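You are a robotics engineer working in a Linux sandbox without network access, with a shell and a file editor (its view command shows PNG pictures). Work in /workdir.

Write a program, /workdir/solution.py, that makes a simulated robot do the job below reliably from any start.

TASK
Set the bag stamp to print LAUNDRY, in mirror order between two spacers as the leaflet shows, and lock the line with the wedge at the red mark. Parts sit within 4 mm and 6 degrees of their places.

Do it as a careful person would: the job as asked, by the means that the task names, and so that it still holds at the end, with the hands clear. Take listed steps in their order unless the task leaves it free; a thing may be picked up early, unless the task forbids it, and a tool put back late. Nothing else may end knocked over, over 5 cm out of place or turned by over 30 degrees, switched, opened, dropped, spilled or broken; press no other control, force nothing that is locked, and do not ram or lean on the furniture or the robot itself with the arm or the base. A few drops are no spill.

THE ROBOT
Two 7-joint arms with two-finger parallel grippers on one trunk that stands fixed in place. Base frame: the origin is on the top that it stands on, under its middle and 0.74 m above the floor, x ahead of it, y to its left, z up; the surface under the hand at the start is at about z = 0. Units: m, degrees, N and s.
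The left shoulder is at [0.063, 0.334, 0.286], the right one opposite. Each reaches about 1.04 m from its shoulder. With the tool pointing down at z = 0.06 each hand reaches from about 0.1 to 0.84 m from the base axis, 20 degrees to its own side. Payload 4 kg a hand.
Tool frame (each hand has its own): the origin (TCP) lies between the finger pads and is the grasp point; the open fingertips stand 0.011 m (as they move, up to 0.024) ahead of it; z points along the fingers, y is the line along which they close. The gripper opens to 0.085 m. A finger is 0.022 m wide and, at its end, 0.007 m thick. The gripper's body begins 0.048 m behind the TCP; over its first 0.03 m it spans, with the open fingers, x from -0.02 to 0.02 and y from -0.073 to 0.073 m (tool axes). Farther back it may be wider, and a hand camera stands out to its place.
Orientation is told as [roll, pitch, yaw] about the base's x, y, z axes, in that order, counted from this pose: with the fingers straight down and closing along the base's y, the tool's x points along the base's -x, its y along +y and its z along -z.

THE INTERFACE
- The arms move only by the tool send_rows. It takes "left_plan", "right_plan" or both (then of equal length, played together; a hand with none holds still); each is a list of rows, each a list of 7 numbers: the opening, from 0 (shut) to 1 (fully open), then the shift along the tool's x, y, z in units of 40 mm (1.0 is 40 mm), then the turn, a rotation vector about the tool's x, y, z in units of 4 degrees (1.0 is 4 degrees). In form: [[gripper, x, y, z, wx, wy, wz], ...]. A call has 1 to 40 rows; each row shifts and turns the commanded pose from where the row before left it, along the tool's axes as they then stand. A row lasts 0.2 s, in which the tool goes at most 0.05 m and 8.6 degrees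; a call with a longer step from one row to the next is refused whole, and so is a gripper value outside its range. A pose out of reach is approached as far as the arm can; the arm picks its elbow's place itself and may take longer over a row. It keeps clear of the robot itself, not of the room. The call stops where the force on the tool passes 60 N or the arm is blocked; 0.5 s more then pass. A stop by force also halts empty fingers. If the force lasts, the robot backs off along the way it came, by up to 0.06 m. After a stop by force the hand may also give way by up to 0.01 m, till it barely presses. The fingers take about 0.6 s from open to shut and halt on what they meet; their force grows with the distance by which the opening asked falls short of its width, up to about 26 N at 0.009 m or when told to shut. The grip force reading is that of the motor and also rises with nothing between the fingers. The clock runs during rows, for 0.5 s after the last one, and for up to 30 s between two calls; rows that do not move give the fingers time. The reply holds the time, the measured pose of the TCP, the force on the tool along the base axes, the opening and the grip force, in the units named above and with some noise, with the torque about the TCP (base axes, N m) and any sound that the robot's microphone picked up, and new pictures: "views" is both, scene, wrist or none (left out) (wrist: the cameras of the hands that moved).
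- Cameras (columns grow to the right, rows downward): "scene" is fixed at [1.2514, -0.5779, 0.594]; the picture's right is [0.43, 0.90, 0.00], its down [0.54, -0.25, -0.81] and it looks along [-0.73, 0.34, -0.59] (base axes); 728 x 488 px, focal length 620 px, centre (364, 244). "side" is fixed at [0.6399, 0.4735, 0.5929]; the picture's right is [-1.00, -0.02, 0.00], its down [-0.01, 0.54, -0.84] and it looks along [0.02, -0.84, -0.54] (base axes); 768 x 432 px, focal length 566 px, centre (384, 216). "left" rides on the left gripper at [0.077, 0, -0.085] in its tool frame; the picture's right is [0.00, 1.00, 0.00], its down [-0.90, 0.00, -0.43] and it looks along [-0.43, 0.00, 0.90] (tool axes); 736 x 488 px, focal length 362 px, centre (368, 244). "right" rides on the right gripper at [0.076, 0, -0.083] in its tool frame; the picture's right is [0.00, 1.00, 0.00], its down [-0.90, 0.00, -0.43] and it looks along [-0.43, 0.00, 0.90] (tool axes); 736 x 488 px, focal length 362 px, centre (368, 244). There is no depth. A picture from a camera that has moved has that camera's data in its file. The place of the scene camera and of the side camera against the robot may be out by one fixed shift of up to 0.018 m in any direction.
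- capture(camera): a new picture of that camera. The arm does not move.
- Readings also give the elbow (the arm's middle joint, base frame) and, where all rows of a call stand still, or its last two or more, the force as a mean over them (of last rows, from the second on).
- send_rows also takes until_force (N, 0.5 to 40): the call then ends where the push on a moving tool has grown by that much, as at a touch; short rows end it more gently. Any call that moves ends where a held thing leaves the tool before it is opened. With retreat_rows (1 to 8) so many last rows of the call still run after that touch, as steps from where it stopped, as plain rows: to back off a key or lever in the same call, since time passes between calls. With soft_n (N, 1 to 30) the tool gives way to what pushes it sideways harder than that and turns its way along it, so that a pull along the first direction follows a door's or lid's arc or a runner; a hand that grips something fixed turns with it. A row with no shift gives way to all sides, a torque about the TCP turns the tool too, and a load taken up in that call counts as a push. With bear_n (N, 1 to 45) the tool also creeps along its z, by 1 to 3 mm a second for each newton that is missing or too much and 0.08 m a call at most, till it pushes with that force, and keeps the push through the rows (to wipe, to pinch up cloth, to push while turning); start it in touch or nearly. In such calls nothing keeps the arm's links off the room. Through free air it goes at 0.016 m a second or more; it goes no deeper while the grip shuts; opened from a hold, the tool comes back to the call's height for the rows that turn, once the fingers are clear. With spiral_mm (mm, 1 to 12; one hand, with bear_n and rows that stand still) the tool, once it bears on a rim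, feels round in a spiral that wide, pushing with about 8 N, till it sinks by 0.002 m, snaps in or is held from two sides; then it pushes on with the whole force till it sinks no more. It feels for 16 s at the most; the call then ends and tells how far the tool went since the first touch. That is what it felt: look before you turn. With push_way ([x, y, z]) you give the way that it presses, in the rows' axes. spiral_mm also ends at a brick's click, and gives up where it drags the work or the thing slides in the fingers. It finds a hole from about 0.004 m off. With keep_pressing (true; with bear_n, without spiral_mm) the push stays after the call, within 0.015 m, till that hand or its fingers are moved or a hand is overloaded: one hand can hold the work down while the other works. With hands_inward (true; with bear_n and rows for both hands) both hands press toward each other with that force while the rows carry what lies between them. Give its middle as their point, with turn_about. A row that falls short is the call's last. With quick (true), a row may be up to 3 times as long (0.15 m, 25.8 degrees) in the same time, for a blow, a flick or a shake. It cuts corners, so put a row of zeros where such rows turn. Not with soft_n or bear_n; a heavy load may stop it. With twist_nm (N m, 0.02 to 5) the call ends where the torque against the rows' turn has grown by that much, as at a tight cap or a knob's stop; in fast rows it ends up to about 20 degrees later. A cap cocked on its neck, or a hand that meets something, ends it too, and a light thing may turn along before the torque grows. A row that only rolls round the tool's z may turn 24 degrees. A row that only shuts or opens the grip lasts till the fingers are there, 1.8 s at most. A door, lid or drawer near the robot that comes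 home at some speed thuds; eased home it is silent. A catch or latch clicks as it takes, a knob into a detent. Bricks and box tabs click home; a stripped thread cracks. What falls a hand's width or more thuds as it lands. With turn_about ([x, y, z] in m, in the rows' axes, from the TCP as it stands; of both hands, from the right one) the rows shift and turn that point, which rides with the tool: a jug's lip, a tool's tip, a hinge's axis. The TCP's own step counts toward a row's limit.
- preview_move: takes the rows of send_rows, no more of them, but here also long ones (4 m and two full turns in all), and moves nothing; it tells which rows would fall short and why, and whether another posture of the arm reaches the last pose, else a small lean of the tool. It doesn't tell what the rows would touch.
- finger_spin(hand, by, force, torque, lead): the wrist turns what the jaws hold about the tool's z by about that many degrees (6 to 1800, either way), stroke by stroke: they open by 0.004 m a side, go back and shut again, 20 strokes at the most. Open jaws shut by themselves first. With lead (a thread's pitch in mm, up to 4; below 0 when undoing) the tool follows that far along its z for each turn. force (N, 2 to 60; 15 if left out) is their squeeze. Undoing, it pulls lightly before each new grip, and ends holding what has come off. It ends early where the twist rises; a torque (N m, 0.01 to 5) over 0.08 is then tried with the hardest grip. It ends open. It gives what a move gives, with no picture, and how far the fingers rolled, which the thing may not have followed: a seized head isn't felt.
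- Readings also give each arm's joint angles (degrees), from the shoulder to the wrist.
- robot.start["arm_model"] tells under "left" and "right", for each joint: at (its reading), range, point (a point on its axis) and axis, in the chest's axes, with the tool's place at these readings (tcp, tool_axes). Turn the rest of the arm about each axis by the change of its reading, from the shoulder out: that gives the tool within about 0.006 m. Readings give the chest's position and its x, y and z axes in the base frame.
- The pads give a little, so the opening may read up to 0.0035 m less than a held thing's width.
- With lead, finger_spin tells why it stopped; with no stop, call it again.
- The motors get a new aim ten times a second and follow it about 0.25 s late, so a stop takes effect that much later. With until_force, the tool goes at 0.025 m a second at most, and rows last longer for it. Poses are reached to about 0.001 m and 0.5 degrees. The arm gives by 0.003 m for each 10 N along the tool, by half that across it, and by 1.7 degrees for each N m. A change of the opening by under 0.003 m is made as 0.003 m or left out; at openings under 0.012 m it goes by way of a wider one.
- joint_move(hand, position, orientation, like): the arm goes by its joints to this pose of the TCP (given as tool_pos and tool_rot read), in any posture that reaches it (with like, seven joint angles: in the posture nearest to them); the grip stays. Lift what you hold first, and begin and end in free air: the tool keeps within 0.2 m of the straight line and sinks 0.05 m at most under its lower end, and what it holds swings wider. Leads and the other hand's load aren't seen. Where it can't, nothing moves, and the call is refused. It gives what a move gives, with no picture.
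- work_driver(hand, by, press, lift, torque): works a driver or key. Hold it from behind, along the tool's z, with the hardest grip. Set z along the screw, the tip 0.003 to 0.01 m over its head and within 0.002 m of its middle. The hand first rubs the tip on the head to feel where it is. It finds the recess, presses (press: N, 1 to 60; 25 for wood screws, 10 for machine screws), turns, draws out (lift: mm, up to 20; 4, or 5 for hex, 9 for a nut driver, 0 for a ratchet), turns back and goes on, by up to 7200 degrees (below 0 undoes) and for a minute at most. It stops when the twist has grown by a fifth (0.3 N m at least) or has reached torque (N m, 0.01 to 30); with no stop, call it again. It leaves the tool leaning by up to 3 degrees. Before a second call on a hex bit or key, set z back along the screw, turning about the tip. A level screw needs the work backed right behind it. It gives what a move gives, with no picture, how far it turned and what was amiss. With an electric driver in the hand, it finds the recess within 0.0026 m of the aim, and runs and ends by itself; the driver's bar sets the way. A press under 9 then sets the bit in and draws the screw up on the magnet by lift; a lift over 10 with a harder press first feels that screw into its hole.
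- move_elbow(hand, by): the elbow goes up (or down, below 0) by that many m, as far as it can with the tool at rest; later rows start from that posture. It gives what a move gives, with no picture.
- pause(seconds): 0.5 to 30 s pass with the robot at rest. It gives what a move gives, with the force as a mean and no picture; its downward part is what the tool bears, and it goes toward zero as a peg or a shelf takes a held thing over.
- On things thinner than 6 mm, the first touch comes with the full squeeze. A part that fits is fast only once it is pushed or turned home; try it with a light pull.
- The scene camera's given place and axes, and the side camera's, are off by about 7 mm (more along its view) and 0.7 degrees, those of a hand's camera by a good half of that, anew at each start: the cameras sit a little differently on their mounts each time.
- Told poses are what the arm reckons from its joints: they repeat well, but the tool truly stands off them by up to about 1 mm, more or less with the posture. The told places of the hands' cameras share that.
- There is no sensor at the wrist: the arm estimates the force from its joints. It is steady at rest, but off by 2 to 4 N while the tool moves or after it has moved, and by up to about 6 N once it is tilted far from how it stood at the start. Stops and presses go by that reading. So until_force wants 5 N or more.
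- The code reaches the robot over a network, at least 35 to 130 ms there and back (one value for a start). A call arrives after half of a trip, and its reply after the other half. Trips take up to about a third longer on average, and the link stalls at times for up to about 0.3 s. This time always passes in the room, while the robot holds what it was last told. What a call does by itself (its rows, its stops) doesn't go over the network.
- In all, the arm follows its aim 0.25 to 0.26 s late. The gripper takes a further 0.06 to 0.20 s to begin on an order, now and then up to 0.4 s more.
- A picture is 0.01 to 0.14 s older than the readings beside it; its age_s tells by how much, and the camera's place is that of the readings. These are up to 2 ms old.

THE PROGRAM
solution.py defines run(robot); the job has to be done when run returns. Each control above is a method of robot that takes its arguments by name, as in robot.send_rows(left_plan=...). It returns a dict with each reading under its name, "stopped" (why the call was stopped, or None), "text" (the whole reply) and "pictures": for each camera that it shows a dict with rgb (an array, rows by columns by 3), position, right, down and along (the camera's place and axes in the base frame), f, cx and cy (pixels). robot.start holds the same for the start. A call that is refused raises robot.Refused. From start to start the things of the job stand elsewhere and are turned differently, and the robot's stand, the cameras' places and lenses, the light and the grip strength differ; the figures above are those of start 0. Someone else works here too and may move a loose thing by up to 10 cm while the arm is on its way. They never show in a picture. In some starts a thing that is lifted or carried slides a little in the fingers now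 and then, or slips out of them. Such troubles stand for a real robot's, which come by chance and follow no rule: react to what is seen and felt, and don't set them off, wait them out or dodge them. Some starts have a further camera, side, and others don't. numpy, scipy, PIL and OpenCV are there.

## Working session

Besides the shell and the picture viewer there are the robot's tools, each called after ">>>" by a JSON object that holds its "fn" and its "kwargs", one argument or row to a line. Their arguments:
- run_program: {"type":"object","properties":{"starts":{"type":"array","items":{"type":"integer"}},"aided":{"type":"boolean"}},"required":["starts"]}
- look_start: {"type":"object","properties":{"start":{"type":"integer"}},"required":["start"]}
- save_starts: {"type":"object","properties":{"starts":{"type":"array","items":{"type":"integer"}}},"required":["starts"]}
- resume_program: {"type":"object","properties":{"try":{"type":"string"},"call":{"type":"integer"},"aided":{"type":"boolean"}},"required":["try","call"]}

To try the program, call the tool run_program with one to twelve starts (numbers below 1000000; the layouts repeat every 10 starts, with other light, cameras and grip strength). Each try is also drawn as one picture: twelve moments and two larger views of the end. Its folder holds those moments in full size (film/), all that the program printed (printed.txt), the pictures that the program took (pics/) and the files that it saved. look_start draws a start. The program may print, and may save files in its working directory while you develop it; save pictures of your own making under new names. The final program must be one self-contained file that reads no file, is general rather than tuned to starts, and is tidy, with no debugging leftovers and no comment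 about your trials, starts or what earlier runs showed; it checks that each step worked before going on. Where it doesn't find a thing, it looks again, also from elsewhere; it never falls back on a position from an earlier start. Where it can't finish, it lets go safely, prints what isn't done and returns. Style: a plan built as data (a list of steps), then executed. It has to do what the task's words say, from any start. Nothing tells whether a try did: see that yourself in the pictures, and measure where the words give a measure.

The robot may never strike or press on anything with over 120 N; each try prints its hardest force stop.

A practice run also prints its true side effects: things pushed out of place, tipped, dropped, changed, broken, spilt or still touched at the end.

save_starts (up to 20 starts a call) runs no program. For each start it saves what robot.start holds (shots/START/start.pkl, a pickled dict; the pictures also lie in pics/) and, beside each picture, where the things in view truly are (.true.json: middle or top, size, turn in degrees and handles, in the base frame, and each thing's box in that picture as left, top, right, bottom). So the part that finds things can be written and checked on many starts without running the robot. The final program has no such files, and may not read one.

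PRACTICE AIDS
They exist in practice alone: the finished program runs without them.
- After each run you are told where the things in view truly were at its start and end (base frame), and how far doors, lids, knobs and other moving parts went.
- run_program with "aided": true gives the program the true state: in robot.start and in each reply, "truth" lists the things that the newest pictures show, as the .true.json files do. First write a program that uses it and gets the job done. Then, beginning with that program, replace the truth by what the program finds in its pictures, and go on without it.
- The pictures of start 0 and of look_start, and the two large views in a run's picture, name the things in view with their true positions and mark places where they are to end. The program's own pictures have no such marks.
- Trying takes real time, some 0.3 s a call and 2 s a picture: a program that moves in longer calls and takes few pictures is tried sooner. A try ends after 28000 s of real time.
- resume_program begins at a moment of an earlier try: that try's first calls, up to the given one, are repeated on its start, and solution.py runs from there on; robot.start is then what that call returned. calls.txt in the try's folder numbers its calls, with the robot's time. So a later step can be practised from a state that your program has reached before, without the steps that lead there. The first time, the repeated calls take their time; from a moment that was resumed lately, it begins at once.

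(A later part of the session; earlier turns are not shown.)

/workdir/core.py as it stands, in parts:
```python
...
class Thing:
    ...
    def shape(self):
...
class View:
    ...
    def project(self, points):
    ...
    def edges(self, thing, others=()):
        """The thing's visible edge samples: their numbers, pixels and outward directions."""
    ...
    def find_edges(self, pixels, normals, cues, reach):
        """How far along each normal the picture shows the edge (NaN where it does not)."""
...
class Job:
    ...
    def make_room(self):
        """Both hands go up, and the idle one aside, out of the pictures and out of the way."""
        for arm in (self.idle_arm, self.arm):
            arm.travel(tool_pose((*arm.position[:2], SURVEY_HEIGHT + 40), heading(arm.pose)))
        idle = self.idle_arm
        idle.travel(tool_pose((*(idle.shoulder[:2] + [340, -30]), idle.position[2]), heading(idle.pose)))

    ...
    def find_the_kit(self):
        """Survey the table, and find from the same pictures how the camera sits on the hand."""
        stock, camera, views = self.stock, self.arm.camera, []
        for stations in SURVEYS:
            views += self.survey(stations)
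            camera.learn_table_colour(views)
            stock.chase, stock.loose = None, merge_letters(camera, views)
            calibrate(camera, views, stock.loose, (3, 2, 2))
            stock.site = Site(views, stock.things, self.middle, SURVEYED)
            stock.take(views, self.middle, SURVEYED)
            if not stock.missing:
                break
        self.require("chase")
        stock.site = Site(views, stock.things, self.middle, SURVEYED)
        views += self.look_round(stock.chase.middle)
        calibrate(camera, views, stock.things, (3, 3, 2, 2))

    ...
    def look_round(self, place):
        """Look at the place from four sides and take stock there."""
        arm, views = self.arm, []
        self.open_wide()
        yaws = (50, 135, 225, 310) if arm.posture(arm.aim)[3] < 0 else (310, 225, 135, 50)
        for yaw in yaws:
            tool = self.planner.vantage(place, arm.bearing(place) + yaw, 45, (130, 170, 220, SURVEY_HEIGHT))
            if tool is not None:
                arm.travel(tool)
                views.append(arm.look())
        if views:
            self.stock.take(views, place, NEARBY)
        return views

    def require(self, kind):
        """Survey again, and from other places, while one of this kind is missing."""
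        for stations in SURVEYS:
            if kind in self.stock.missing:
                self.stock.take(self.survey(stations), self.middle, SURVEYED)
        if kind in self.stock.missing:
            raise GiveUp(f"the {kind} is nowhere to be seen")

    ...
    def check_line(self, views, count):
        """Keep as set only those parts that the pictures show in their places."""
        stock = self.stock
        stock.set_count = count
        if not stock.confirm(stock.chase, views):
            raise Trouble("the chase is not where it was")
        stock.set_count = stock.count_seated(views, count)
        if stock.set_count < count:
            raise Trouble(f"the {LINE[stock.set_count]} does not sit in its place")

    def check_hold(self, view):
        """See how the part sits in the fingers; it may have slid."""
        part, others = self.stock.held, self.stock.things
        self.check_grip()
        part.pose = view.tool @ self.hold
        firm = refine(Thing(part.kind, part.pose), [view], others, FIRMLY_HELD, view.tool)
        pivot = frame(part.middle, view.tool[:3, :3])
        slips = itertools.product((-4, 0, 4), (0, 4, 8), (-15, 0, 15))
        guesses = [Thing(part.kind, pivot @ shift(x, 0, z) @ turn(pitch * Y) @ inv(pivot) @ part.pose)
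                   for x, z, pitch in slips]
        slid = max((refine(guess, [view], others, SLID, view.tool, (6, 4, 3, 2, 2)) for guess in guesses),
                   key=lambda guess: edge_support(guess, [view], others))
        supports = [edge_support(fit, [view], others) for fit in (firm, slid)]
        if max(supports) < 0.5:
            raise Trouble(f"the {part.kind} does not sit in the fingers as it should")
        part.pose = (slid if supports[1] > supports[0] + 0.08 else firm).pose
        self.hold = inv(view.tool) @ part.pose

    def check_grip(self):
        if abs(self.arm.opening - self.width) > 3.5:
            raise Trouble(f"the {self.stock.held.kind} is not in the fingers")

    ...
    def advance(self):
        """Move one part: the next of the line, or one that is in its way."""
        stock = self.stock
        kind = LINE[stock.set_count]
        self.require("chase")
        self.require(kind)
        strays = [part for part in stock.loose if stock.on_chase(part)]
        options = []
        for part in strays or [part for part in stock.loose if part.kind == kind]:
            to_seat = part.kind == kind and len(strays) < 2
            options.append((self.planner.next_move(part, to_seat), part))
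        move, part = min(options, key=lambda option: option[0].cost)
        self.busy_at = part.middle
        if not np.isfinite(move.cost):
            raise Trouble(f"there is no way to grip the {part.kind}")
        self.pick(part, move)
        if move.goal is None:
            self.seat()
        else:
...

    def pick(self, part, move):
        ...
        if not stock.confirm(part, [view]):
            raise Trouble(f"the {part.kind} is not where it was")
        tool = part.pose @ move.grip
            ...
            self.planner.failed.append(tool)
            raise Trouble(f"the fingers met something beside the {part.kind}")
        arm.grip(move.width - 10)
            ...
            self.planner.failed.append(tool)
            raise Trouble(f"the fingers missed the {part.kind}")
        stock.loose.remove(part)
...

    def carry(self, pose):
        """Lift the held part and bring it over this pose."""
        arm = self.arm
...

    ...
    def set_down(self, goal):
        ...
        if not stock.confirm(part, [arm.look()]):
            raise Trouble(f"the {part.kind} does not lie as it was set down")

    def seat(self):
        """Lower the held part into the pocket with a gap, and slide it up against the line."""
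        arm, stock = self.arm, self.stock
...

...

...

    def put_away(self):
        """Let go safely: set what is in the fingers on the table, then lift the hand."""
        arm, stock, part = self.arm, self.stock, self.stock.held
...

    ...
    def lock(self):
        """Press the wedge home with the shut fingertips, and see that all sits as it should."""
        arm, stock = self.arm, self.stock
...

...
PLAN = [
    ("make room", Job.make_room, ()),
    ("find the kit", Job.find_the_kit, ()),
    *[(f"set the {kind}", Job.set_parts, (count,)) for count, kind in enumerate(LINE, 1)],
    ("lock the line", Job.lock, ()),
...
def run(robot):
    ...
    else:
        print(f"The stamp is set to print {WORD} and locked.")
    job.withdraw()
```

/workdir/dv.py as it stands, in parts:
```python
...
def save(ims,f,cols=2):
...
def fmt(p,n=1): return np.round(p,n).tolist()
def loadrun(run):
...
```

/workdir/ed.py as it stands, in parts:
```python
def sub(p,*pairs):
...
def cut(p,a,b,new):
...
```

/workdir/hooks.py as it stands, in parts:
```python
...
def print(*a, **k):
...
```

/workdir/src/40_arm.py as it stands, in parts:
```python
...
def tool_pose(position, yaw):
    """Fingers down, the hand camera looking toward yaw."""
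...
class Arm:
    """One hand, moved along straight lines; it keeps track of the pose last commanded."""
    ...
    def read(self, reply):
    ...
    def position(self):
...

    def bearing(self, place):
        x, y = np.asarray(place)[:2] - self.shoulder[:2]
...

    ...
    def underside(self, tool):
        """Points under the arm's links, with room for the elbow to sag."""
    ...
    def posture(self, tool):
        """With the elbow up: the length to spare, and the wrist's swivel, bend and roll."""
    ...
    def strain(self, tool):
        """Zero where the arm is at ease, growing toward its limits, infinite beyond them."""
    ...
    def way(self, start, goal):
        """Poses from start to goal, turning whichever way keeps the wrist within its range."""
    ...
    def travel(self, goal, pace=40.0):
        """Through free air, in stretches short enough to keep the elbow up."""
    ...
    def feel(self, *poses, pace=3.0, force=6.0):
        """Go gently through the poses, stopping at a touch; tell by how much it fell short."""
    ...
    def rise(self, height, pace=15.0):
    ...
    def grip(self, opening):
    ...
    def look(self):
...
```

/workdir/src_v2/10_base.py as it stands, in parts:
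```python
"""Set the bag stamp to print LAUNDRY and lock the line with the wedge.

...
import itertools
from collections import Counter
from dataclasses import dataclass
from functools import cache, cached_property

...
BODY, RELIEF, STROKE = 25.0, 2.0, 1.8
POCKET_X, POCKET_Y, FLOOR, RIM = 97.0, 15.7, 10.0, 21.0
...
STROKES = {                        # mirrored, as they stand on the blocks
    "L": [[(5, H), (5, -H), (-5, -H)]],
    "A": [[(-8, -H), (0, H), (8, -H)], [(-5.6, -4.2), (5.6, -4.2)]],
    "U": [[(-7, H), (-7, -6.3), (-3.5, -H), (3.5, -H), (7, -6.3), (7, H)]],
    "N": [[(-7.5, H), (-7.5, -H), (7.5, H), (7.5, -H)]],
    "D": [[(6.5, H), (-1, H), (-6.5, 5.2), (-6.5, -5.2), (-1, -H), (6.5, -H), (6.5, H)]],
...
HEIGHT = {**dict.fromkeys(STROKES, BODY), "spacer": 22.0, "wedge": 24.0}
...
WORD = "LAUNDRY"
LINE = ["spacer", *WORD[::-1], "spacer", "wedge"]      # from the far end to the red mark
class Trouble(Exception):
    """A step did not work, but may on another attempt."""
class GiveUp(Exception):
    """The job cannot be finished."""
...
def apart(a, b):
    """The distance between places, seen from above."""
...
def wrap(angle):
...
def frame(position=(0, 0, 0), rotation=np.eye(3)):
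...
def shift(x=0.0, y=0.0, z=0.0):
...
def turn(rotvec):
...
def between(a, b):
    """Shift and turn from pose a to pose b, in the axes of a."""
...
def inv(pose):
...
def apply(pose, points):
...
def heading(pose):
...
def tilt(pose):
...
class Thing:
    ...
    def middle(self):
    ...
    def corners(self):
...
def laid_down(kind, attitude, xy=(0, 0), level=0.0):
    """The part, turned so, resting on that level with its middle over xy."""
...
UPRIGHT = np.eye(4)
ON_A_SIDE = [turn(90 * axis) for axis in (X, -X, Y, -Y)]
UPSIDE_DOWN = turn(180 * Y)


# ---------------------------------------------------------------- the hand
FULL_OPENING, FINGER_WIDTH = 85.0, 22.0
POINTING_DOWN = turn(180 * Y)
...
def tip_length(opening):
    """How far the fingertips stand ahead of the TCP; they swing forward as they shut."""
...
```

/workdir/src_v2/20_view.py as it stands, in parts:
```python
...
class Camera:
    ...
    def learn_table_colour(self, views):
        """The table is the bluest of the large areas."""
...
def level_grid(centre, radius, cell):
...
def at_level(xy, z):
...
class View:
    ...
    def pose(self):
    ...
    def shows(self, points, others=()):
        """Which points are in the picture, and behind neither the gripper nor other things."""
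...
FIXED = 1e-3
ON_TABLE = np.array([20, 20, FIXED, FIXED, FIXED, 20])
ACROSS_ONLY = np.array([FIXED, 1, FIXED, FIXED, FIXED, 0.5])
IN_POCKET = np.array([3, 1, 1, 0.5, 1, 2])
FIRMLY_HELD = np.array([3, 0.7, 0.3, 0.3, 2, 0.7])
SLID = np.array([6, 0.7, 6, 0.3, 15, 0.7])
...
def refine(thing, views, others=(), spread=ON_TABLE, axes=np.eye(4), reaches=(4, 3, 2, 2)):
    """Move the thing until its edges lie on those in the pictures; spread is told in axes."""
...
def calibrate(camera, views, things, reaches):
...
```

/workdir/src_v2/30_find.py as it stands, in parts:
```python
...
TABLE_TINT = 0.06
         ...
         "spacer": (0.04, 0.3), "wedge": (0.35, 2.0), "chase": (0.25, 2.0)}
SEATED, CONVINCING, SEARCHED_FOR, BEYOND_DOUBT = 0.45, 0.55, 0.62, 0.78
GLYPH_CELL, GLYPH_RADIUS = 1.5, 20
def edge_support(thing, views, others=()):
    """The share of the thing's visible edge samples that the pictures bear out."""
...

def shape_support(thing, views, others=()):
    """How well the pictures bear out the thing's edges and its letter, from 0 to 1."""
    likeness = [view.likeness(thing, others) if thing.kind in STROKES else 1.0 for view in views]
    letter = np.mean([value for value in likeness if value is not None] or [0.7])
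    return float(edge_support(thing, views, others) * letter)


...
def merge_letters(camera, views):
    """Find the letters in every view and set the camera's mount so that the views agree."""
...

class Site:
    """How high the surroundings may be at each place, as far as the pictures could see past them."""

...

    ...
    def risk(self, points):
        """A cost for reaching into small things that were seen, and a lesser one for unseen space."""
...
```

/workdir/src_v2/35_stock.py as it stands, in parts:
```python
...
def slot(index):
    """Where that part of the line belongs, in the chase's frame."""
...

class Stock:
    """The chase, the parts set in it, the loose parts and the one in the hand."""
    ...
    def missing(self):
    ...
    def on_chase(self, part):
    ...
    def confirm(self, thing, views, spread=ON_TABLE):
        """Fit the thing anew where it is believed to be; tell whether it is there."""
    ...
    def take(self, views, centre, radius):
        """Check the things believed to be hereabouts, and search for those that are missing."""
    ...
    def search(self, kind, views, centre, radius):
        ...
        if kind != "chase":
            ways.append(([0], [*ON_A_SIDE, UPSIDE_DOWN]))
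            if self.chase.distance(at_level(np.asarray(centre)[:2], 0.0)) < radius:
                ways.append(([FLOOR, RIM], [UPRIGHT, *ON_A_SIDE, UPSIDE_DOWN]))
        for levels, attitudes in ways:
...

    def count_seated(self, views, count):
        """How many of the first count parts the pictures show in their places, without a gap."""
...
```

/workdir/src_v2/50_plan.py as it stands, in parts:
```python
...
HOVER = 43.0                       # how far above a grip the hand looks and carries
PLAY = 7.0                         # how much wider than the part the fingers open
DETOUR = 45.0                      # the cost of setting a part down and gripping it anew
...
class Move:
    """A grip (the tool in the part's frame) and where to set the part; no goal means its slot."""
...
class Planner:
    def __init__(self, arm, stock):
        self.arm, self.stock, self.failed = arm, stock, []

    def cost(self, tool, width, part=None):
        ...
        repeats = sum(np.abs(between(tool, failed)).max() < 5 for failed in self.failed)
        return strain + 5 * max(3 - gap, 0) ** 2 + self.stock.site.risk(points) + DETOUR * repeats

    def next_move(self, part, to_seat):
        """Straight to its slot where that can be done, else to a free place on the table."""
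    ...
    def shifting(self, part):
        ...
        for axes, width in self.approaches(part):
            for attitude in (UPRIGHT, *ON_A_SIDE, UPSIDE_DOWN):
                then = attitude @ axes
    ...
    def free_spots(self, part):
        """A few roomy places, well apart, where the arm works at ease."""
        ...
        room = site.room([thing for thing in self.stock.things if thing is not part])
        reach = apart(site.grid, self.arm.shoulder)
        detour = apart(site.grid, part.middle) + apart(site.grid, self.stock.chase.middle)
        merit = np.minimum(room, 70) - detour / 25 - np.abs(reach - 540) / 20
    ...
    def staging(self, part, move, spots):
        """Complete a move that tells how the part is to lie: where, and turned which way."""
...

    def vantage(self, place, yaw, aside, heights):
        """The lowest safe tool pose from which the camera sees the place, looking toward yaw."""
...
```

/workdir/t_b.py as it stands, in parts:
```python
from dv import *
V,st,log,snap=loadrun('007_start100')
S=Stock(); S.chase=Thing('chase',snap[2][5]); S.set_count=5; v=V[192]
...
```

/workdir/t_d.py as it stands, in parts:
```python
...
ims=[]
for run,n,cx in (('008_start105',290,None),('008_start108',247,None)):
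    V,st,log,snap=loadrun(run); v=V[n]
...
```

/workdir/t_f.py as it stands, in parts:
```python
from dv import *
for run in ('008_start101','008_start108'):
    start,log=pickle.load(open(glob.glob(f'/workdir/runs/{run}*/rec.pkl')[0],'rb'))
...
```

```bash
cd /workdir; cat > src/60_job.py <<'E'


# ---------------------------------------------------------------- the job

SURVEY_HEIGHT = 290.0
SURVEYS = [                        # distance and bearing from the shoulder, yaw against that bearing
    [(550, -10, 90), (550, 8, 90), (550, 26, 90), (550, 26, 270), (550, 8, 270), (550, -10, 270)],
    [(620, -25, 50), (620, 0, 50), (620, 35, 130), (430, 35, 180), (430, 0, 230), (620, -15, 310),
     (620, 10, 310)],
]
SURVEYED = 430.0                   # radius of the area that a survey covers
NEARBY = 140.0                     # and of that seen in a look round one place
ATTEMPTS = 10
GAP = 3.5                          # left to the line while a part goes down into the pocket
ACROSS = (0, 0, 0.6, -0.6, 0, 1.2, -1.2)       # where to try it, from the pocket's middle
WEDGE_PUSH = 25.0


class Job:
    def __init__(self, robot):
        self.arm, self.idle_arm = Arm(robot, "right"), Arm(robot, "left")
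        self.stock = Stock()
        self.planner = Planner(self.arm, self.stock)
        self.middle = self.arm.shoulder + 550 * X + 50 * Y
        self.hold, self.width, self.busy_at = None, None, None

    def insist(self, step, *arguments):
        """Do the step; after a trouble, see how things stand and go on from there."""
        for attempt in range(ATTEMPTS):
            try:
                if attempt:
                    self.recover()
                return step(self, *arguments)
            except Trouble as trouble:
                print(f"Looking again: {trouble}.")
        raise GiveUp(f"{ATTEMPTS} attempts did not work")

    def recover(self):
        """Empty the hand, and take stock where the trouble was and in the chase."""
        trouble_at = self.busy_at
        self.put_away()
        if trouble_at is not None:
            self.look_round(self.busy_at)
            if apart(trouble_at, self.busy_at) > 50:
                self.look_round(trouble_at)
            self.require("chase")
            self.check_line(self.stock.set_count)

    # -------- looking

    def make_room(self):
        """Both hands go up, and the idle one aside, out of the pictures and out of the way."""
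        idle = self.idle_arm
        for arm in (idle, self.arm):
            arm.travel(tool_pose((*arm.position[:2], SURVEY_HEIGHT + 40), heading(arm.pose)))
        aside = idle.shoulder[:2] + [340, -30]
        idle.travel(tool_pose((*aside, idle.position[2]), heading(idle.pose)))

    def survey(self, stations):
        arm, views = self.arm, []
        self.open_wide()
        for distance, bearing, yaw in stations:
            place = apply(shift(*arm.shoulder) @ turn(bearing * Z), distance * X)
            arm.travel(tool_pose((*place[:2], SURVEY_HEIGHT), bearing + yaw))
            views.append(arm.look())
        return views

    def find_the_kit(self):
        """Survey the table, and find from the same pictures how the camera sits on the hand."""
        stock, camera, views = self.stock, self.arm.camera, []
        for stations in SURVEYS:
            views += self.survey(stations)
            camera.learn_table_colour(views)
            stock.chase, stock.loose = None, merge_letters(camera, views)
            calibrate(camera, views, stock.loose, (3, 2, 2))
            stock.site = Site(views, stock.things, self.middle, SURVEYED)
            stock.take(views, self.middle, SURVEYED)
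            if not stock.missing:
                break
        self.require("chase")
        stock.site = Site(views, stock.things, self.middle, SURVEYED)
        views += self.look_round(stock.chase.middle)
        calibrate(camera, views, stock.things, (3, 3, 2, 2))

    def open_wide(self):
        if not self.stock.held:
            self.arm.asked = FULL_OPENING

    def look_round(self, place):
        """Look at the place from four sides and take stock there."""
        arm, views = self.arm, []
        self.open_wide()
        yaws = (50, 135, 225, 310) if arm.posture(arm.aim)[3] < 0 else (310, 225, 135, 50)
        for yaw in arm.bearing(place) + np.array(yaws):
            tool = self.planner.vantage(place, yaw, 45, (130, 170, 220, SURVEY_HEIGHT))
            if tool is not None:
                arm.travel(tool)
                views.append(arm.look())
        if views:
            self.stock.take(views, place, NEARBY)
        return views

    def require(self, kind):
        """Survey again, and from other places, while one of this kind is missing."""
        for stations in SURVEYS:
            if kind in self.stock.missing:
                self.stock.take(self.survey(stations), self.middle, SURVEYED)
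        if kind in self.stock.missing:
            raise GiveUp(f"the {kind} is nowhere to be seen")

    def overlook_chase(self, half_turn):
        """A picture of the whole chase, if possible looking along it."""
        arm, chase = self.arm, self.stock.chase
        self.open_wide()
        near = heading(arm.aim) + half_turn
        yaws = sorted(heading(chase.pose) + np.arange(0, 360, 90), key=lambda a: abs(wrap(a - near)))
        tools = [self.planner.vantage(chase.middle, yaw, 0, (125, 150)) for yaw in yaws]
        tools.append(tool_pose((*chase.middle[:2], 150), arm.bearing(chase.middle) + 180))
        arm.travel(next(tool for tool in tools if tool is not None))
        return arm.look()

    def check_line(self, count, from_both_ends=False):
        """Keep as set only those of the first count parts that are seen in their places."""
        stock, views = self.stock, []
        stock.set_count, self.busy_at = count, stock.chase.middle
        for half_turn in (0, 180):
            views.append(self.overlook_chase(half_turn))
            if not stock.confirm(stock.chase, views):
                raise Trouble("the chase is not where it was")
            seated = stock.count_seated(views, count)
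            if seated == count and not from_both_ends:
                break
        stock.set_count = seated
        if seated < count:
            raise Trouble(f"the {LINE[seated]} does not sit in its place")

    def check_hold(self, view):
        """See how the part sits in the fingers; it may have slid."""
        part, others = self.stock.held, self.stock.things
        self.check_grip()
        part.pose = view.tool @ self.hold
        fit = refine(Thing(part.kind, part.pose), [view], others, FIRMLY_HELD, view.tool)
        support = edge_support(fit, [view], others)
        if support < FIRM:
            slid = slid_fit(part, view, others)
            fit = slid if edge_support(slid, [view], others) > support + 0.1 else fit
        if edge_support(fit, [view], others) < CONVINCING:
            raise Trouble(f"the {part.kind} does not sit in the fingers as it should")
        part.pose, self.hold = fit.pose, inv(view.tool) @ fit.pose

    def check_grip(self):
        if not self.arm.holds(self.width):
            raise Trouble(f"the {self.stock.held.kind} is not in the fingers")

    # -------- moving parts

    def set_parts(self, count):
        """Go on till the first count parts of the line sit in the chase."""
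        for _ in range(3 * len(LINE)):
            if self.stock.set_count >= count:
                return
            self.advance()
        raise GiveUp(f"the {LINE[self.stock.set_count]} could not be brought to its place")

    def advance(self):
        """Move one part: the next of the line, or one that is in its way."""
        stock = self.stock
        kind = LINE[stock.set_count]
        self.require("chase")
        self.require(kind)
        strays = [part for part in stock.loose if stock.on_chase(part)]
        options = []
        for part in strays or [part for part in stock.loose if part.kind == kind]:
            to_seat = part.kind == kind and len(strays) < 2
            options.append((self.planner.next_move(part, to_seat), part))
        move, part = min(options, key=lambda option: option[0].cost)
        self.busy_at = part.middle
        if not np.isfinite(move.cost):
            raise Trouble(f"there is no way to grip the {part.kind}")
        self.pick(part, move)
        if move.goal is None:
            self.seat()
        else:
            self.set_down(move.goal)

    def pick(self, part, move):
        arm, stock = self.arm, self.stock
        part.pose, arm.asked = move.pose, move.width + PLAY
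        arm.travel(shift(z=HOVER) @ part.pose @ move.grip)
        if not stock.confirm(part, [arm.look()]):
            raise Trouble(f"the {part.kind} is not where it was")
        tool = part.pose @ move.grip
        arm.travel(shift(z=HOVER - 10) @ tool)
        if arm.feel(tool, pace=4) > 2.5:
            self.planner.failed.append(tool)
            raise Trouble(f"the fingers met something beside the {part.kind}")
        arm.grip(move.width - 10)
        if not arm.holds(move.width):
            self.planner.failed.append(tool)
            raise Trouble(f"the fingers missed the {part.kind}")
        stock.loose.remove(part)
        stock.held, self.width = part, move.width
        x, _, z = apply(inv(arm.pose), tool[:3, 3])
        self.hold = shift(x, 0, z) @ inv(move.grip)

    def carry(self, pose):
        """Lift the held part and bring it over this pose."""
        arm, foot = self.arm, Thing(self.stock.held.kind, pose).corners[:, 2].min()
        try:
            arm.travel(shift(z=HOVER) @ arm.aim, pace=12)
            self.check_grip()
            arm.travel(shift(z=HOVER - foot) @ pose @ inv(self.hold), pace=20)
        finally:
            self.busy_at = arm.position

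    def look_at_free_place(self, goal):
        """Bring the held part over its place on the table, and see that nothing lies there."""
        self.carry(goal)
        view, place = self.arm.look(), Thing(self.stock.held.kind, goal).middle
        self.stock.held.pose = view.tool @ self.hold
        if not self.stock.shows_bare_table(view, place):
            self.planner.taken.append(place)
            raise Trouble(f"something lies where the {self.stock.held.kind} was to be set down")
        return view

    def release(self):
        self.arm.grip(self.width + PLAY)
        self.stock.held = None
        self.arm.rise(HOVER)

    def set_down(self, goal):
        arm, stock, part = self.arm, self.stock, self.stock.held
        self.check_hold(self.look_at_free_place(goal))
        tool = goal @ inv(self.hold)
        if arm.feel(shift(z=4) @ tool, pace=4) < 3:
            arm.feel(shift(z=-3) @ tool, pace=1)
        self.release()
        part.pose = goal
        stock.loose.append(part)
        if not stock.confirm(part, [arm.look()]):
            raise Trouble(f"the {part.kind} does not lie as it was set down")

    def seat(self):
        """Lower the held part into the pocket with a gap, and slide it up against the line."""
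        arm, stock = self.arm, self.stock
        index, kind, rim = stock.set_count, stock.held.kind, RIM - FLOOR
        gap = 0.0 if kind == "wedge" else GAP

        def tool(along, across, above):
            return stock.chase.pose @ slot(index) @ shift(along, across, above) @ inv(self.hold)

        def take_aim():
            view = arm.look()
            self.check_hold(view)
            if not stock.confirm(stock.chase, [view], ACROSS_ONLY):
                raise Trouble("the chase is not where it was")
            if tilt(tool(0, 0, 0) @ POINTING_DOWN) > 8:
                raise Trouble(f"the {kind} has turned in the fingers")

        self.carry(stock.chase.pose @ slot(index) @ shift(gap))
        take_aim()
        for across in ACROSS:
            if arm.feel(tool(gap, across, rim + 3), pace=4) > 4:
                raise Trouble(f"the {kind} met something above the chase")
            take_aim()
            if arm.feel(tool(gap, across, rim + 1.5), tool(gap, across, 1), pace=2) < 4.5:
                break
        else:
            raise Trouble(f"the {kind} does not go into the pocket")
        if gap:
            arm.feel(tool(-0.6, 0, 1), pace=1)
        arm.feel(shift(z=-3) @ arm.aim, pace=1)
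        self.release()
        self.check_line(index + 1)

    def put_away(self):
        """Let go safely: set what is in the fingers on the table, then lift the hand."""
        arm, stock = self.arm, self.stock
        if stock.held and arm.holds(self.width):
            stock.held.pose = arm.pose @ self.hold
            goal = self.planner.resting_place(stock.held, inv(self.hold), self.width)
            if goal is not None:
                self.look_at_free_place(goal)
            arm.feel(shift(z=-HOVER - 10) @ arm.aim, pace=2)
            self.busy_at = arm.position
            self.release()
        else:
            stock.held = None
            arm.grip(max(arm.asked, arm.opening + PLAY / 2))
            arm.rise(max(0, 85 - arm.position[2]))

    # -------- finishing

    def lock(self):
        """Press the wedge home with the shut fingertips, and see that all sits as it should."""
        arm = self.arm
        self.set_parts(len(LINE))
        top = self.stock.line[-1].pose @ shift(z=HEIGHT["wedge"] + tip_length(0))
        tool = min((top @ turn(yaw * Z) @ POINTING_DOWN for yaw in (0, 180)),
                   key=lambda pose: arm.strain(pose) + len(arm.way(arm.aim, pose)))
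        arm.asked = 0.0
        arm.travel(shift(z=25) @ tool)
        arm.feel(shift(z=-2) @ tool, pace=2)
        arm.feel(shift(z=-15) @ tool, pace=1, force=WEDGE_PUSH)
        arm.rise(HOVER)
        self.check_line(len(LINE), from_both_ends=True)

    def withdraw(self):
        self.put_away()
        self.open_wide()
        self.arm.rise(max(0, 180 - self.arm.position[2]), pace=40)


PLAN = [
    ("make room", Job.make_room, ()),
    ("find the kit", Job.find_the_kit, ()),
    *[(f"set the {kind}", Job.set_parts, (count,)) for count, kind in enumerate(LINE, 1)],
    ("lock the line", Job.lock, ()),
]


def run(robot):
    job = Job(robot)
    for number, (_, step, arguments) in enumerate(PLAN):
        try:
            job.insist(step, *arguments)
        except (GiveUp, robot.Refused) as reason:
            print(f"Stopped: {reason}. Not done: {', '.join(name for name, *_ in PLAN[number:])}.")
            break
    else:
        print(f"The stamp is set to print {WORD} and locked.")
    for _ in range(ATTEMPTS):
        with suppress(Trouble, robot.Refused):
            return job.withdraw()
E
python - <<'E'
from ed import *
sub('10_base.py',('from collections import Counter\n','from collections import Counter\nfrom contextlib import suppress\n'))
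sub('20_view.py',('FIRMLY_HELD = np.array([3, 0.7, 0.3, 0.3, 2, 0.7])','FIRMLY_HELD = np.array([1, 0.7, FIXED, FIXED, FIXED, 0.7])'))
sub('30_find.py',('SEATED, CONVINCING, SEARCHED_FOR, BEYOND_DOUBT = 0.45, 0.55, 0.62, 0.78','CONVINCING, SEARCHED_FOR, BEYOND_DOUBT, FIRM = 0.55, 0.62, 0.78, 0.8'),
('''def shape_support(thing, views, others=()):
    """How well the pictures bear out the thing's edges and its letter, from 0 to 1."""
    likeness = [view.likeness(thing, others) if thing.kind in STROKES else 1.0 for view in views]
    letter = np.mean([value for value in likeness if value is not None] or [0.7])
    return float(edge_support(thing, views, others) * letter)
''','''def face_support(thing, views, others=()):
    """How well they bear out the letter on its face, if it has one."""
    likeness = [view.likeness(thing, others) if thing.kind in STROKES else 1.0 for view in views]
    return float(np.mean([value for value in likeness if value is not None] or [0.7]))


def shape_support(thing, views, others=()):
    return edge_support(thing, views, others) * face_support(thing, views, others)
'''),
('''class Site:''','''def slid_fit(part, view, others):
    """The held part's pose, allowing that it slid and turned between the pads."""
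    pivot, fits = frame(part.middle, view.tool[:3, :3]), []
    for x, z, pitch in itertools.product((0, -4, 4), (0, 4, 8), (0, -15, 15)):
        guess = Thing(part.kind, pivot @ shift(x, 0, z) @ turn(pitch * Y) @ inv(pivot) @ part.pose)
        fits.append(refine(guess, [view], others, SLID, view.tool, (6, 4, 3, 2, 2)))

    def merit(fit):
        slip = between(part.pose, fit.pose)
        return (shape_support(fit, [view], others)
                - np.linalg.norm(slip[:3]) / 150 - np.linalg.norm(slip[3:]) / 300)

    return max(fits, key=merit)


class Site:'''))
cut('35_stock.py','    def count_seated',None,'''    def shows_bare_table(self, view, place):
        spots = level_grid(place, 26, 2)
        spots = at_level(spots[apart(spots, place) < 26], 0.0)
        tints = view.read(view.tint, spots)[0][view.shows(spots, [*self.things, self.held])]
        return np.sum(tints > TABLE_TINT) <= 0.12 * len(tints)

    def count_seated(self, views, count):
        """How many of the first count parts the pictures show in their places, without a gap."""
        line = [Thing(LINE[index], self.chase.pose @ slot(index)) for index in range(count)]
        for index, model in enumerate(line):
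            others = [self.chase, *line[:index], *line[index + 1:]]
            showing = [view for view in views if view.shows(model.coloured_spots, others).all()]
            if not (sits_like(model, showing, others) if showing else index < count - 1):
                return index
        return count
''')
sub('35_stock.py',('''class Stock:''','''def sits_like(model, views, others):
    """Whether the pictures show a part in the pocket within a few mm and degrees of the model."""
    for start in (0, 2):
        part = Thing(model.kind, model.pose @ shift(start))
        refine(part, views, others, IN_POCKET, model.pose)
        close = (np.abs(between(model.pose, part.pose)) < [3, 2, 2.5, 4, 4, 4]).all()
        support = min(edge_support(part, views, others), face_support(part, views, others))
        if close and support > CONVINCING:
            return True
    return False


class Stock:'''))
sub('40_arm.py',('''    def bearing(self''','''    def holds(self, width):
        return abs(self.opening - width) < 3.5

    def bearing(self'''))
sub('50_plan.py',('self.arm, self.stock, self.failed = arm, stock, []','''self.arm, self.stock = arm, stock
        self.failed, self.taken = [], []       # grips that did not work, places found occupied'''),
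('''        return strain + 5 * max(3 - gap, 0) ** 2 + self.stock.site.risk(points) + DETOUR * repeats''',
'''        risk = self.stock.site.risk(np.vstack([points, self.arm.underside(tool)]))
        return strain + 5 * max(3 - gap, 0) ** 2 + risk + DETOUR * repeats'''),
('''        reach = apart(site.grid, self.arm.shoulder)
''','''        for place in self.taken:
            room = np.minimum(room, apart(site.grid, place) - 40)
        reach = apart(site.grid, self.arm.shoulder)
'''),
('''    def vantage(self''','''    def resting_place(self, part, grip, width):
        """Where to lay the held part, on the side that is nearest to being its bottom."""
        attitude = min(ATTITUDES, key=lambda turned: tilt(part.pose @ inv(turned)))
        move = Move(0, part.pose, grip, width, laid_down(part.kind, attitude).pose)
        return self.staging(part, move, self.free_spots(part)).goal

    def vantage(self'''),
('for attitude in (UPRIGHT, *ON_A_SIDE, UPSIDE_DOWN):','for attitude in ATTITUDES:'))
sub('10_base.py',('UPSIDE_DOWN = turn(180 * Y)\n','UPSIDE_DOWN = turn(180 * Y)\nATTITUDES = [UPRIGHT, *ON_A_SIDE, UPSIDE_DOWN]\n'))
sub('35_stock.py',('''ways.append(([FLOOR, RIM], [UPRIGHT, *ON_A_SIDE, UPSIDE_DOWN]))''','''ways.append(([FLOOR, RIM], ATTITUDES))
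                if self.set_count > 1:
                    ways.append(([FLOOR + BODY + RELIEF], ATTITUDES))'''),
('[*ON_A_SIDE, UPSIDE_DOWN]))','ATTITUDES[1:]))'))
E
cat t_a.py; cat > t_g.py <<'E'
from dv import *
import re
for run in ('008_start101','008_start105','008_start108'):
    V,st,log,snap=loadrun(run)
    ch=Thing('chase',[s for s in snap if s[5] is not None][-1][5])
    for l in open(f'runs/{run}/dbg.txt'):
        m=re.match(r'\[(\d+)\] SEATED (\d+) of (\d+)',l)
        if not m: continue
        n,c=int(m[1]),int(m[2]); v=V[n]
        if c==0: continue
        line=lambda c:[Thing(LINE[i],ch.pose@slot(i)) for i in range(c)]
        refine(ch,[v],line(c),ON_TABLE,ch.pose,(12,7,5,3,2,2)); out=[]
        for cc in (c,c+1):
            if cc>10: continue
            L=line(cc); mm=L[-1]; o=[ch]+L[:-1]; r=[]
            for s in (0,2):
                p=refine(Thing(mm.kind,mm.pose@shift(s)),[v],o,IN_POCKET,mm.pose); r.append((round(min(edge_support(p,[v],o),face_support(p,[v],o)),2),fmt(between(mm.pose,p.pose)[0])))
            out.append((mm.kind,r))
        worst=1
        L=line(c)
        for i,mm in enumerate(L):
            o=[ch]+L[:i]+L[i+1:]
            if v.shows(mm.coloured_spots,o).all():
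                p=refine(Thing(mm.kind,mm.pose),[v],o,IN_POCKET,mm.pose); worst=min(worst,edge_support(p,[v],o),face_support(p,[v],o))
        print(run[-3:],n,out,'worst',round(worst,2))
E
python t_g.py
```

```text
from dv import *
import time
for s,(arm,stock) in pickle.load(open('stocks.pkl','rb')).items():
    P=Planner(arm,stock); out=[]; t0=time.time()
    for i,k in enumerate(LINE):
        stock.set_count=i
        mv,p=min([(P.next_move(p,True),p) for p in stock.loose if p.kind==k],key=lambda o:o[0].cost)
        out.append('%s:%.0f'%(k[:2],mv.cost)+('' if mv.goal is None else '(r%.0f d%.0f l%.0f w%.0f)'%(apart(p.middle,arm.shoulder),P.seating(p).cost,tilt(mv.pose@mv.grip@POINTING_DOWN),mv.width)))
        stock.loose.remove(p)
    print(s,' '.join(out),round(time.time()-t0,1))
101 54 [('spacer', [(0.77, 1.0), (0.77, 1.2)]), ('Y', [(0.09, 0.3), (0.06, 1.8)])] worst 0.77
101 78 [('Y', [(0.97, 0.6), (0.97, 0.6)]), ('R', [(0.14, -3.2), (-0.02, 0.3)])] worst 0.97
101 115 [('R', [(0.89, 0.5), (0.89, 0.5)]), ('D', [(0.3, -0.1), (0.3, -0.0)])] worst 0.89
101 161 [('R', [(0.97, 0.6), (0.97, 0.6)]), ('D', [(0.07, -0.0), (0.07, 2.0)])] worst 0.97
101 182 [('D', [(0.92, 0.4), (0.92, 0.4)]), ('N', [(0.03, 1.7), (0.02, 3.2)])] worst 0.92
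101 228 [('D', [(0.92, 0.4), (0.92, 0.4)]), ('N', [(0.01, 0.9), (0.01, 2.0)])] worst 0.92
101 274 [('D', [(0.92, 0.4), (0.92, 0.5)]), ('N', [(0.03, -0.0), (0.01, 4.3)])] worst 0.92
101 320 [('D', [(0.92, 0.3), (0.92, 0.3)]), ('N', [(0.05, -0.5), (-0.0, 3.3)])] worst 0.92
101 341 [('N', [(0.91, 0.3), (0.91, 0.3)]), ('U', [(0.12, -1.2), (0.08, 1.2)])] worst 0.91
101 362 [('U', [(0.94, 0.4), (0.94, 0.4)]), ('A', [(0.1, -0.8), (0.1, 1.6)])] worst 0.89
101 383 [('A', [(0.95, 0.1), (0.95, 0.1)]), ('L', [(-0.05, 1.1), (-0.0, 1.0)])] worst 0.87
101 404 [('L', [(0.97, 0.1), (0.97, 0.1)]), ('spacer', [(0.38, -0.2), (0.38, -0.1)])] worst 0.89
101 428 [('spacer', [(1.0, 0.8), (1.0, 0.8)]), ('wedge', [(0.0, 0.0), (0.0, 2.0)])] worst 0.9
101 448 [('wedge', [(1.0, -0.0), (1.0, 0.1)])] worst 0.87
101 458 [('wedge', [(0.86, 0.1), (0.65, 0.2)])] worst 0.86
105 79 [('spacer', [(1.0, 0.7), (1.0, 0.7)]), ('Y', [(0.04, -2.3), (0.04, 2.9)])] worst 1
105 104 [('Y', [(0.96, 0.5), (0.96, 0.5)]), ('R', [(0.14, -0.8), (0.12, 1.4)])] worst 0.96
105 144 [('R', [(0.96, 0.7), (0.96, 0.8)]), ('D', [(0.08, -0.6), (0.08, 0.6)])] worst 0.96
105 165 [('D', [(0.94, 0.9), (0.94, 0.9)]), ('N', [(0.06, -2.3), (0.04, 1.2)])] worst 0.94
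105 208 [('N', [(0.92, 0.5), (0.92, 0.5)]), ('U', [(0.04, -0.4), (0.05, 2.0)])] worst 0.92
105 229 [('U', [(0.94, 0.6), (0.94, 0.7)]), ('A', [(0.04, -3.2), (-0.16, 1.6)])] worst 0.94
105 250 [('A', [(0.91, 0.5), (0.91, 0.6)]), ('L', [(0.15, 0.3), (0.14, 2.3)])] worst 0.91
105 290 [('L', [(0.66, 1.4), (0.66, 1.5)]), ('spacer', [(1.0, 2.8), (1.0, 3.0)])] worst 0.66
105 356 [('L', [(0.94, 1.6), (0.94, 1.7)]), ('spacer', [(0.37, 0.5), (0.6, 2.5)])] worst 0.94
105 418 [('spacer', [(1.0, 0.7), (1.0, 0.9)]), ('wedge', [(0.52, -1.8), (0.52, -1.6)])] worst 0.89
105 438 [('wedge', [(1.0, -0.2), (1.0, -0.1)])] worst 0.89
105 448 [('wedge', [(0.96, -0.8), (0.53, 3.0)])] worst 0.95
108 54 [('spacer', [(0.86, -0.2), (0.97, 1.3)]), ('Y', [(0.06, 0.5), (0.04, 1.9)])] worst 0.86
108 75 [('Y', [(0.9, -0.4), (0.9, -0.4)]), ('R', [(0.12, -3.9), (0.08, 1.4)])] worst 0.62
108 96 [('R', [(0.97, -0.0), (0.97, -0.0)]), ('D', [(0.08, -2.0), (0.09, -1.4)])] worst 0.62
108 117 [('D', [(0.96, -0.0), (0.96, -0.0)]), ('N', [(0.03, 2.4), (0.02, 4.3)])] worst 0.62
108 138 [('N', [(0.88, -0.1), (0.89, 0.0)]), ('U', [(0.09, -2.4), (0.09, 2.6)])] worst 0.62
108 159 [('U', [(0.94, 0.0), (0.94, 0.1)]), ('A', [(0.04, -0.7), (0.05, 2.6)])] worst 0.62
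108 180 [('A', [(0.91, 0.1), (0.91, 0.3)]), ('L', [(0.15, 0.0), (0.15, 2.0)])] worst 0.62
108 247 [('L', [(0.66, 1.3), (0.66, 1.5)]), ('spacer', [(0.91, 0.1), (1.0, 3.8)])] worst 0.62
108 268 [('spacer', [(1.0, 1.0), (1.0, 1.1)]), ('wedge', [(0.44, -1.8), (0.48, -1.6)])] worst 0.62
108 292 [('wedge', [(1.0, -0.0), (1.0, 0.1)])] worst 0.62
108 302 [('wedge', [(0.56, -0.6), (0.69, -0.5)])] worst 0.56
```

```bash
cd /workdir; cat > t_g.py <<'E'
from dv import *
import re
ims=[]
for run in ('007_start100','008_start101','008_start105','008_start108'):
    V,st,log,snap=loadrun(run)
    ch=Thing('chase',[s for s in snap if s[5] is not None][-1][5])
    for l in open(f'runs/{run}/dbg.txt'):
        m=re.match(r'\[(\d+)\] SEATED (\d+) of (\d+)',l)
        if not m: continue
        n,c=int(m[1]),int(m[2]); v=V[n]
        line=lambda c:[Thing(LINE[i],ch.pose@slot(i)) for i in range(c)]
        refine(ch,[v],line(c),ON_TABLE,ch.pose,(12,7,5,3,2,2)); out=[]
        for i in (0,8,9):
            if i>c or (i==0 and c not in(0,1,2,10)): continue
            L=line(max(c,i+1)); mm=L[i]; o=[ch]+L[:i]+L[i+1:]
            rim=v.read(v.image,apply(ch.pose,[(x,y,RIM) for x in np.linspace(-90,90,10) for y in (-21,21)]))[0].mean(1)
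            col=v.read(v.image,mm.coloured_spots)[0].mean(1); t=v.read(v.tint,mm.coloured_spots)[0]
            out.append((i,'there' if i<c else 'ABSENT',bool(v.shows(mm.coloured_spots,o).all()),fmt([col.min(),np.median(col),col.max()],0),'rim',round(np.median(rim)),fmt([t.min(),t.max()],2)))
            if (i<c and i==0 and c in(2,10)) or (i==9 and c==10) or (i==8 and c==8):
                im=cv2.resize(v.rgb,None,fx=3,fy=3,interpolation=cv2.INTER_CUBIC); ii,px,nn=v.edges(mm,o); off=v.find_edges(px,nn,mm.shape.cues[ii],2)
                for p,e in zip(px,off): cv2.circle(im,tuple(np.round((p+.5)*3).astype(int)),1,(0,255,0) if abs(e)<1.2 else (255,0,255),-1)
                cc=v.project(mm.middle)*3; ims.append(cv2.getRectSubPix(im,(260,260),(float(cc[0]),float(cc[1]))))
        if out: print(run[-3:],n,out)
save(ims,'v/a.png',6)
E
python t_g.py
```

```text
100 58 [(0, 'there', True, [145.0, 152.0, 156.0], 'rim', 118, [0.18000000715255737, 0.1899999976158142])]
100 100 [(0, 'there', True, [143.0, 150.0, 153.0], 'rim', 117, [0.18000000715255737, 0.1899999976158142])]
100 303 [(8, 'ABSENT', True, [46.0, 53.0, 59.0], 'rim', 89, [0.17000000178813934, 0.20000000298023224])]
100 328 [(8, 'there', True, [172.0, 181.0, 184.0], 'rim', 85, [0.1899999976158142, 0.1899999976158142]), (9, 'ABSENT', True, [27.0, 31.0, 38.0], 'rim', 85, [0.17000000178813934, 0.20000000298023224])]
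101 54 [(0, 'there', True, [140.0, 142.0, 145.0], 'rim', 115, [0.20999999344348907, 0.2199999988079071])]
101 78 [(0, 'there', True, [186.0, 190.0, 193.0], 'rim', 113, [0.1899999976158142, 0.20000000298023224])]
101 404 [(8, 'ABSENT', True, [26.0, 45.0, 52.0], 'rim', 82, [0.18000000715255737, 0.23000000417232513])]
101 428 [(8, 'there', True, [135.0, 145.0, 149.0], 'rim', 81, [0.1899999976158142, 0.20000000298023224]), (9, 'ABSENT', True, [27.0, 34.0, 38.0], 'rim', 81, [0.1599999964237213, 0.1899999976158142])]
101 448 [(0, 'there', True, [181.0, 188.0, 192.0], 'rim', 76, [0.1899999976158142, 0.20000000298023224]), (8, 'there', True, [105.0, 106.0, 109.0], 'rim', 76, [0.20999999344348907, 0.2199999988079071]), (9, 'there', True, [88.0, 90.0, 91.0], 'rim', 76, [0.7200000286102295, 0.7400000095367432])]
101 458 [(0, 'there', False, [128.0, 134.0, 139.0], 'rim', 80, [0.20999999344348907, 0.2199999988079071]), (8, 'there', True, [139.0, 146.0, 151.0], 'rim', 80, [0.1899999976158142, 0.20000000298023224]), (9, 'there', True, [91.0, 92.0, 93.0], 'rim', 80, [0.6800000071525574, 0.6899999976158142])]
105 58 [(0, 'ABSENT', True, [96.0, 191.0, 195.0], 'rim', 117, [0.15000000596046448, 0.18000000715255737])]
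105 79 [(0, 'there', True, [191.0, 198.0, 203.0], 'rim', 114, [0.1899999976158142, 0.1899999976158142])]
105 104 [(0, 'there', True, [186.0, 193.0, 199.0], 'rim', 112, [0.1899999976158142, 0.1899999976158142])]
105 290 [(8, 'ABSENT', True, [16.0, 25.0, 36.0], 'rim', 90, [0.15000000596046448, 0.18000000715255737])]
105 356 [(8, 'ABSENT', True, [28.0, 32.0, 37.0], 'rim', 103, [0.15000000596046448, 0.1899999976158142])]
105 418 [(8, 'there', True, [112.0, 115.0, 121.0], 'rim', 87, [0.2199999988079071, 0.23000000417232513]), (9, 'ABSENT', True, [71.0, 75.0, 92.0], 'rim', 87, [0.5, 0.7099999785423279])]
105 438 [(0, 'there', True, [189.0, 197.0, 204.0], 'rim', 84, [0.1899999976158142, 0.1899999976158142]), (8, 'there', True, [110.0, 112.0, 115.0], 'rim', 84, [0.2199999988079071, 0.23999999463558197]), (9, 'there', True, [81.0, 82.0, 87.0], 'rim', 84, [0.699999988079071, 0.7200000286102295])]
105 448 [(0, 'there', True, [208.0, 210.0, 211.0], 'rim', 101, [0.10000000149011612, 0.11999999731779099]), (8, 'there', True, [99.0, 113.0, 116.0], 'rim', 101, [0.20999999344348907, 0.2199999988079071]), (9, 'there', True, [75.0, 76.0, 76.0], 'rim', 101, [0.7099999785423279, 0.7200000286102295])]
108 54 [(0, 'there', True, [146.0, 151.0, 157.0], 'rim', 118, [0.17000000178813934, 0.18000000715255737])]
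108 75 [(0, 'there', True, [138.0, 147.0, 155.0], 'rim', 118, [0.18000000715255737, 0.18000000715255737])]
108 247 [(8, 'ABSENT', True, [22.0, 33.0, 39.0], 'rim', 89, [0.1599999964237213, 0.20000000298023224])]
108 268 [(8, 'there', True, [118.0, 123.0, 125.0], 'rim', 88, [0.14000000059604645, 0.1599999964237213]), (9, 'ABSENT', True, [87.0, 95.0, 97.0], 'rim', 88, [0.5, 0.6299999952316284])]
108 292 [(0, 'there', True, [136.0, 144.0, 152.0], 'rim', 88, [0.1599999964237213, 0.18000000715255737]), (8, 'there', True, [114.0, 117.0, 121.0], 'rim', 88, [0.14000000059604645, 0.1599999964237213]), (9, 'there', True, [87.0, 89.0, 90.0], 'rim', 88, [0.5899999737739563, 0.6100000143051147])]
108 302 [(0, 'there', False, [178.0, 179.0, 179.0], 'rim', 88, [0.05999999865889549, 0.05999999865889549]), (8, 'there', True, [117.0, 122.0, 126.0], 'rim', 88, [0.18000000715255737, 0.1899999976158142]), (9, 'there', True, [88.0, 90.0, 91.0], 'rim', 88, [0.6399999856948853, 0.6600000262260437])]
```

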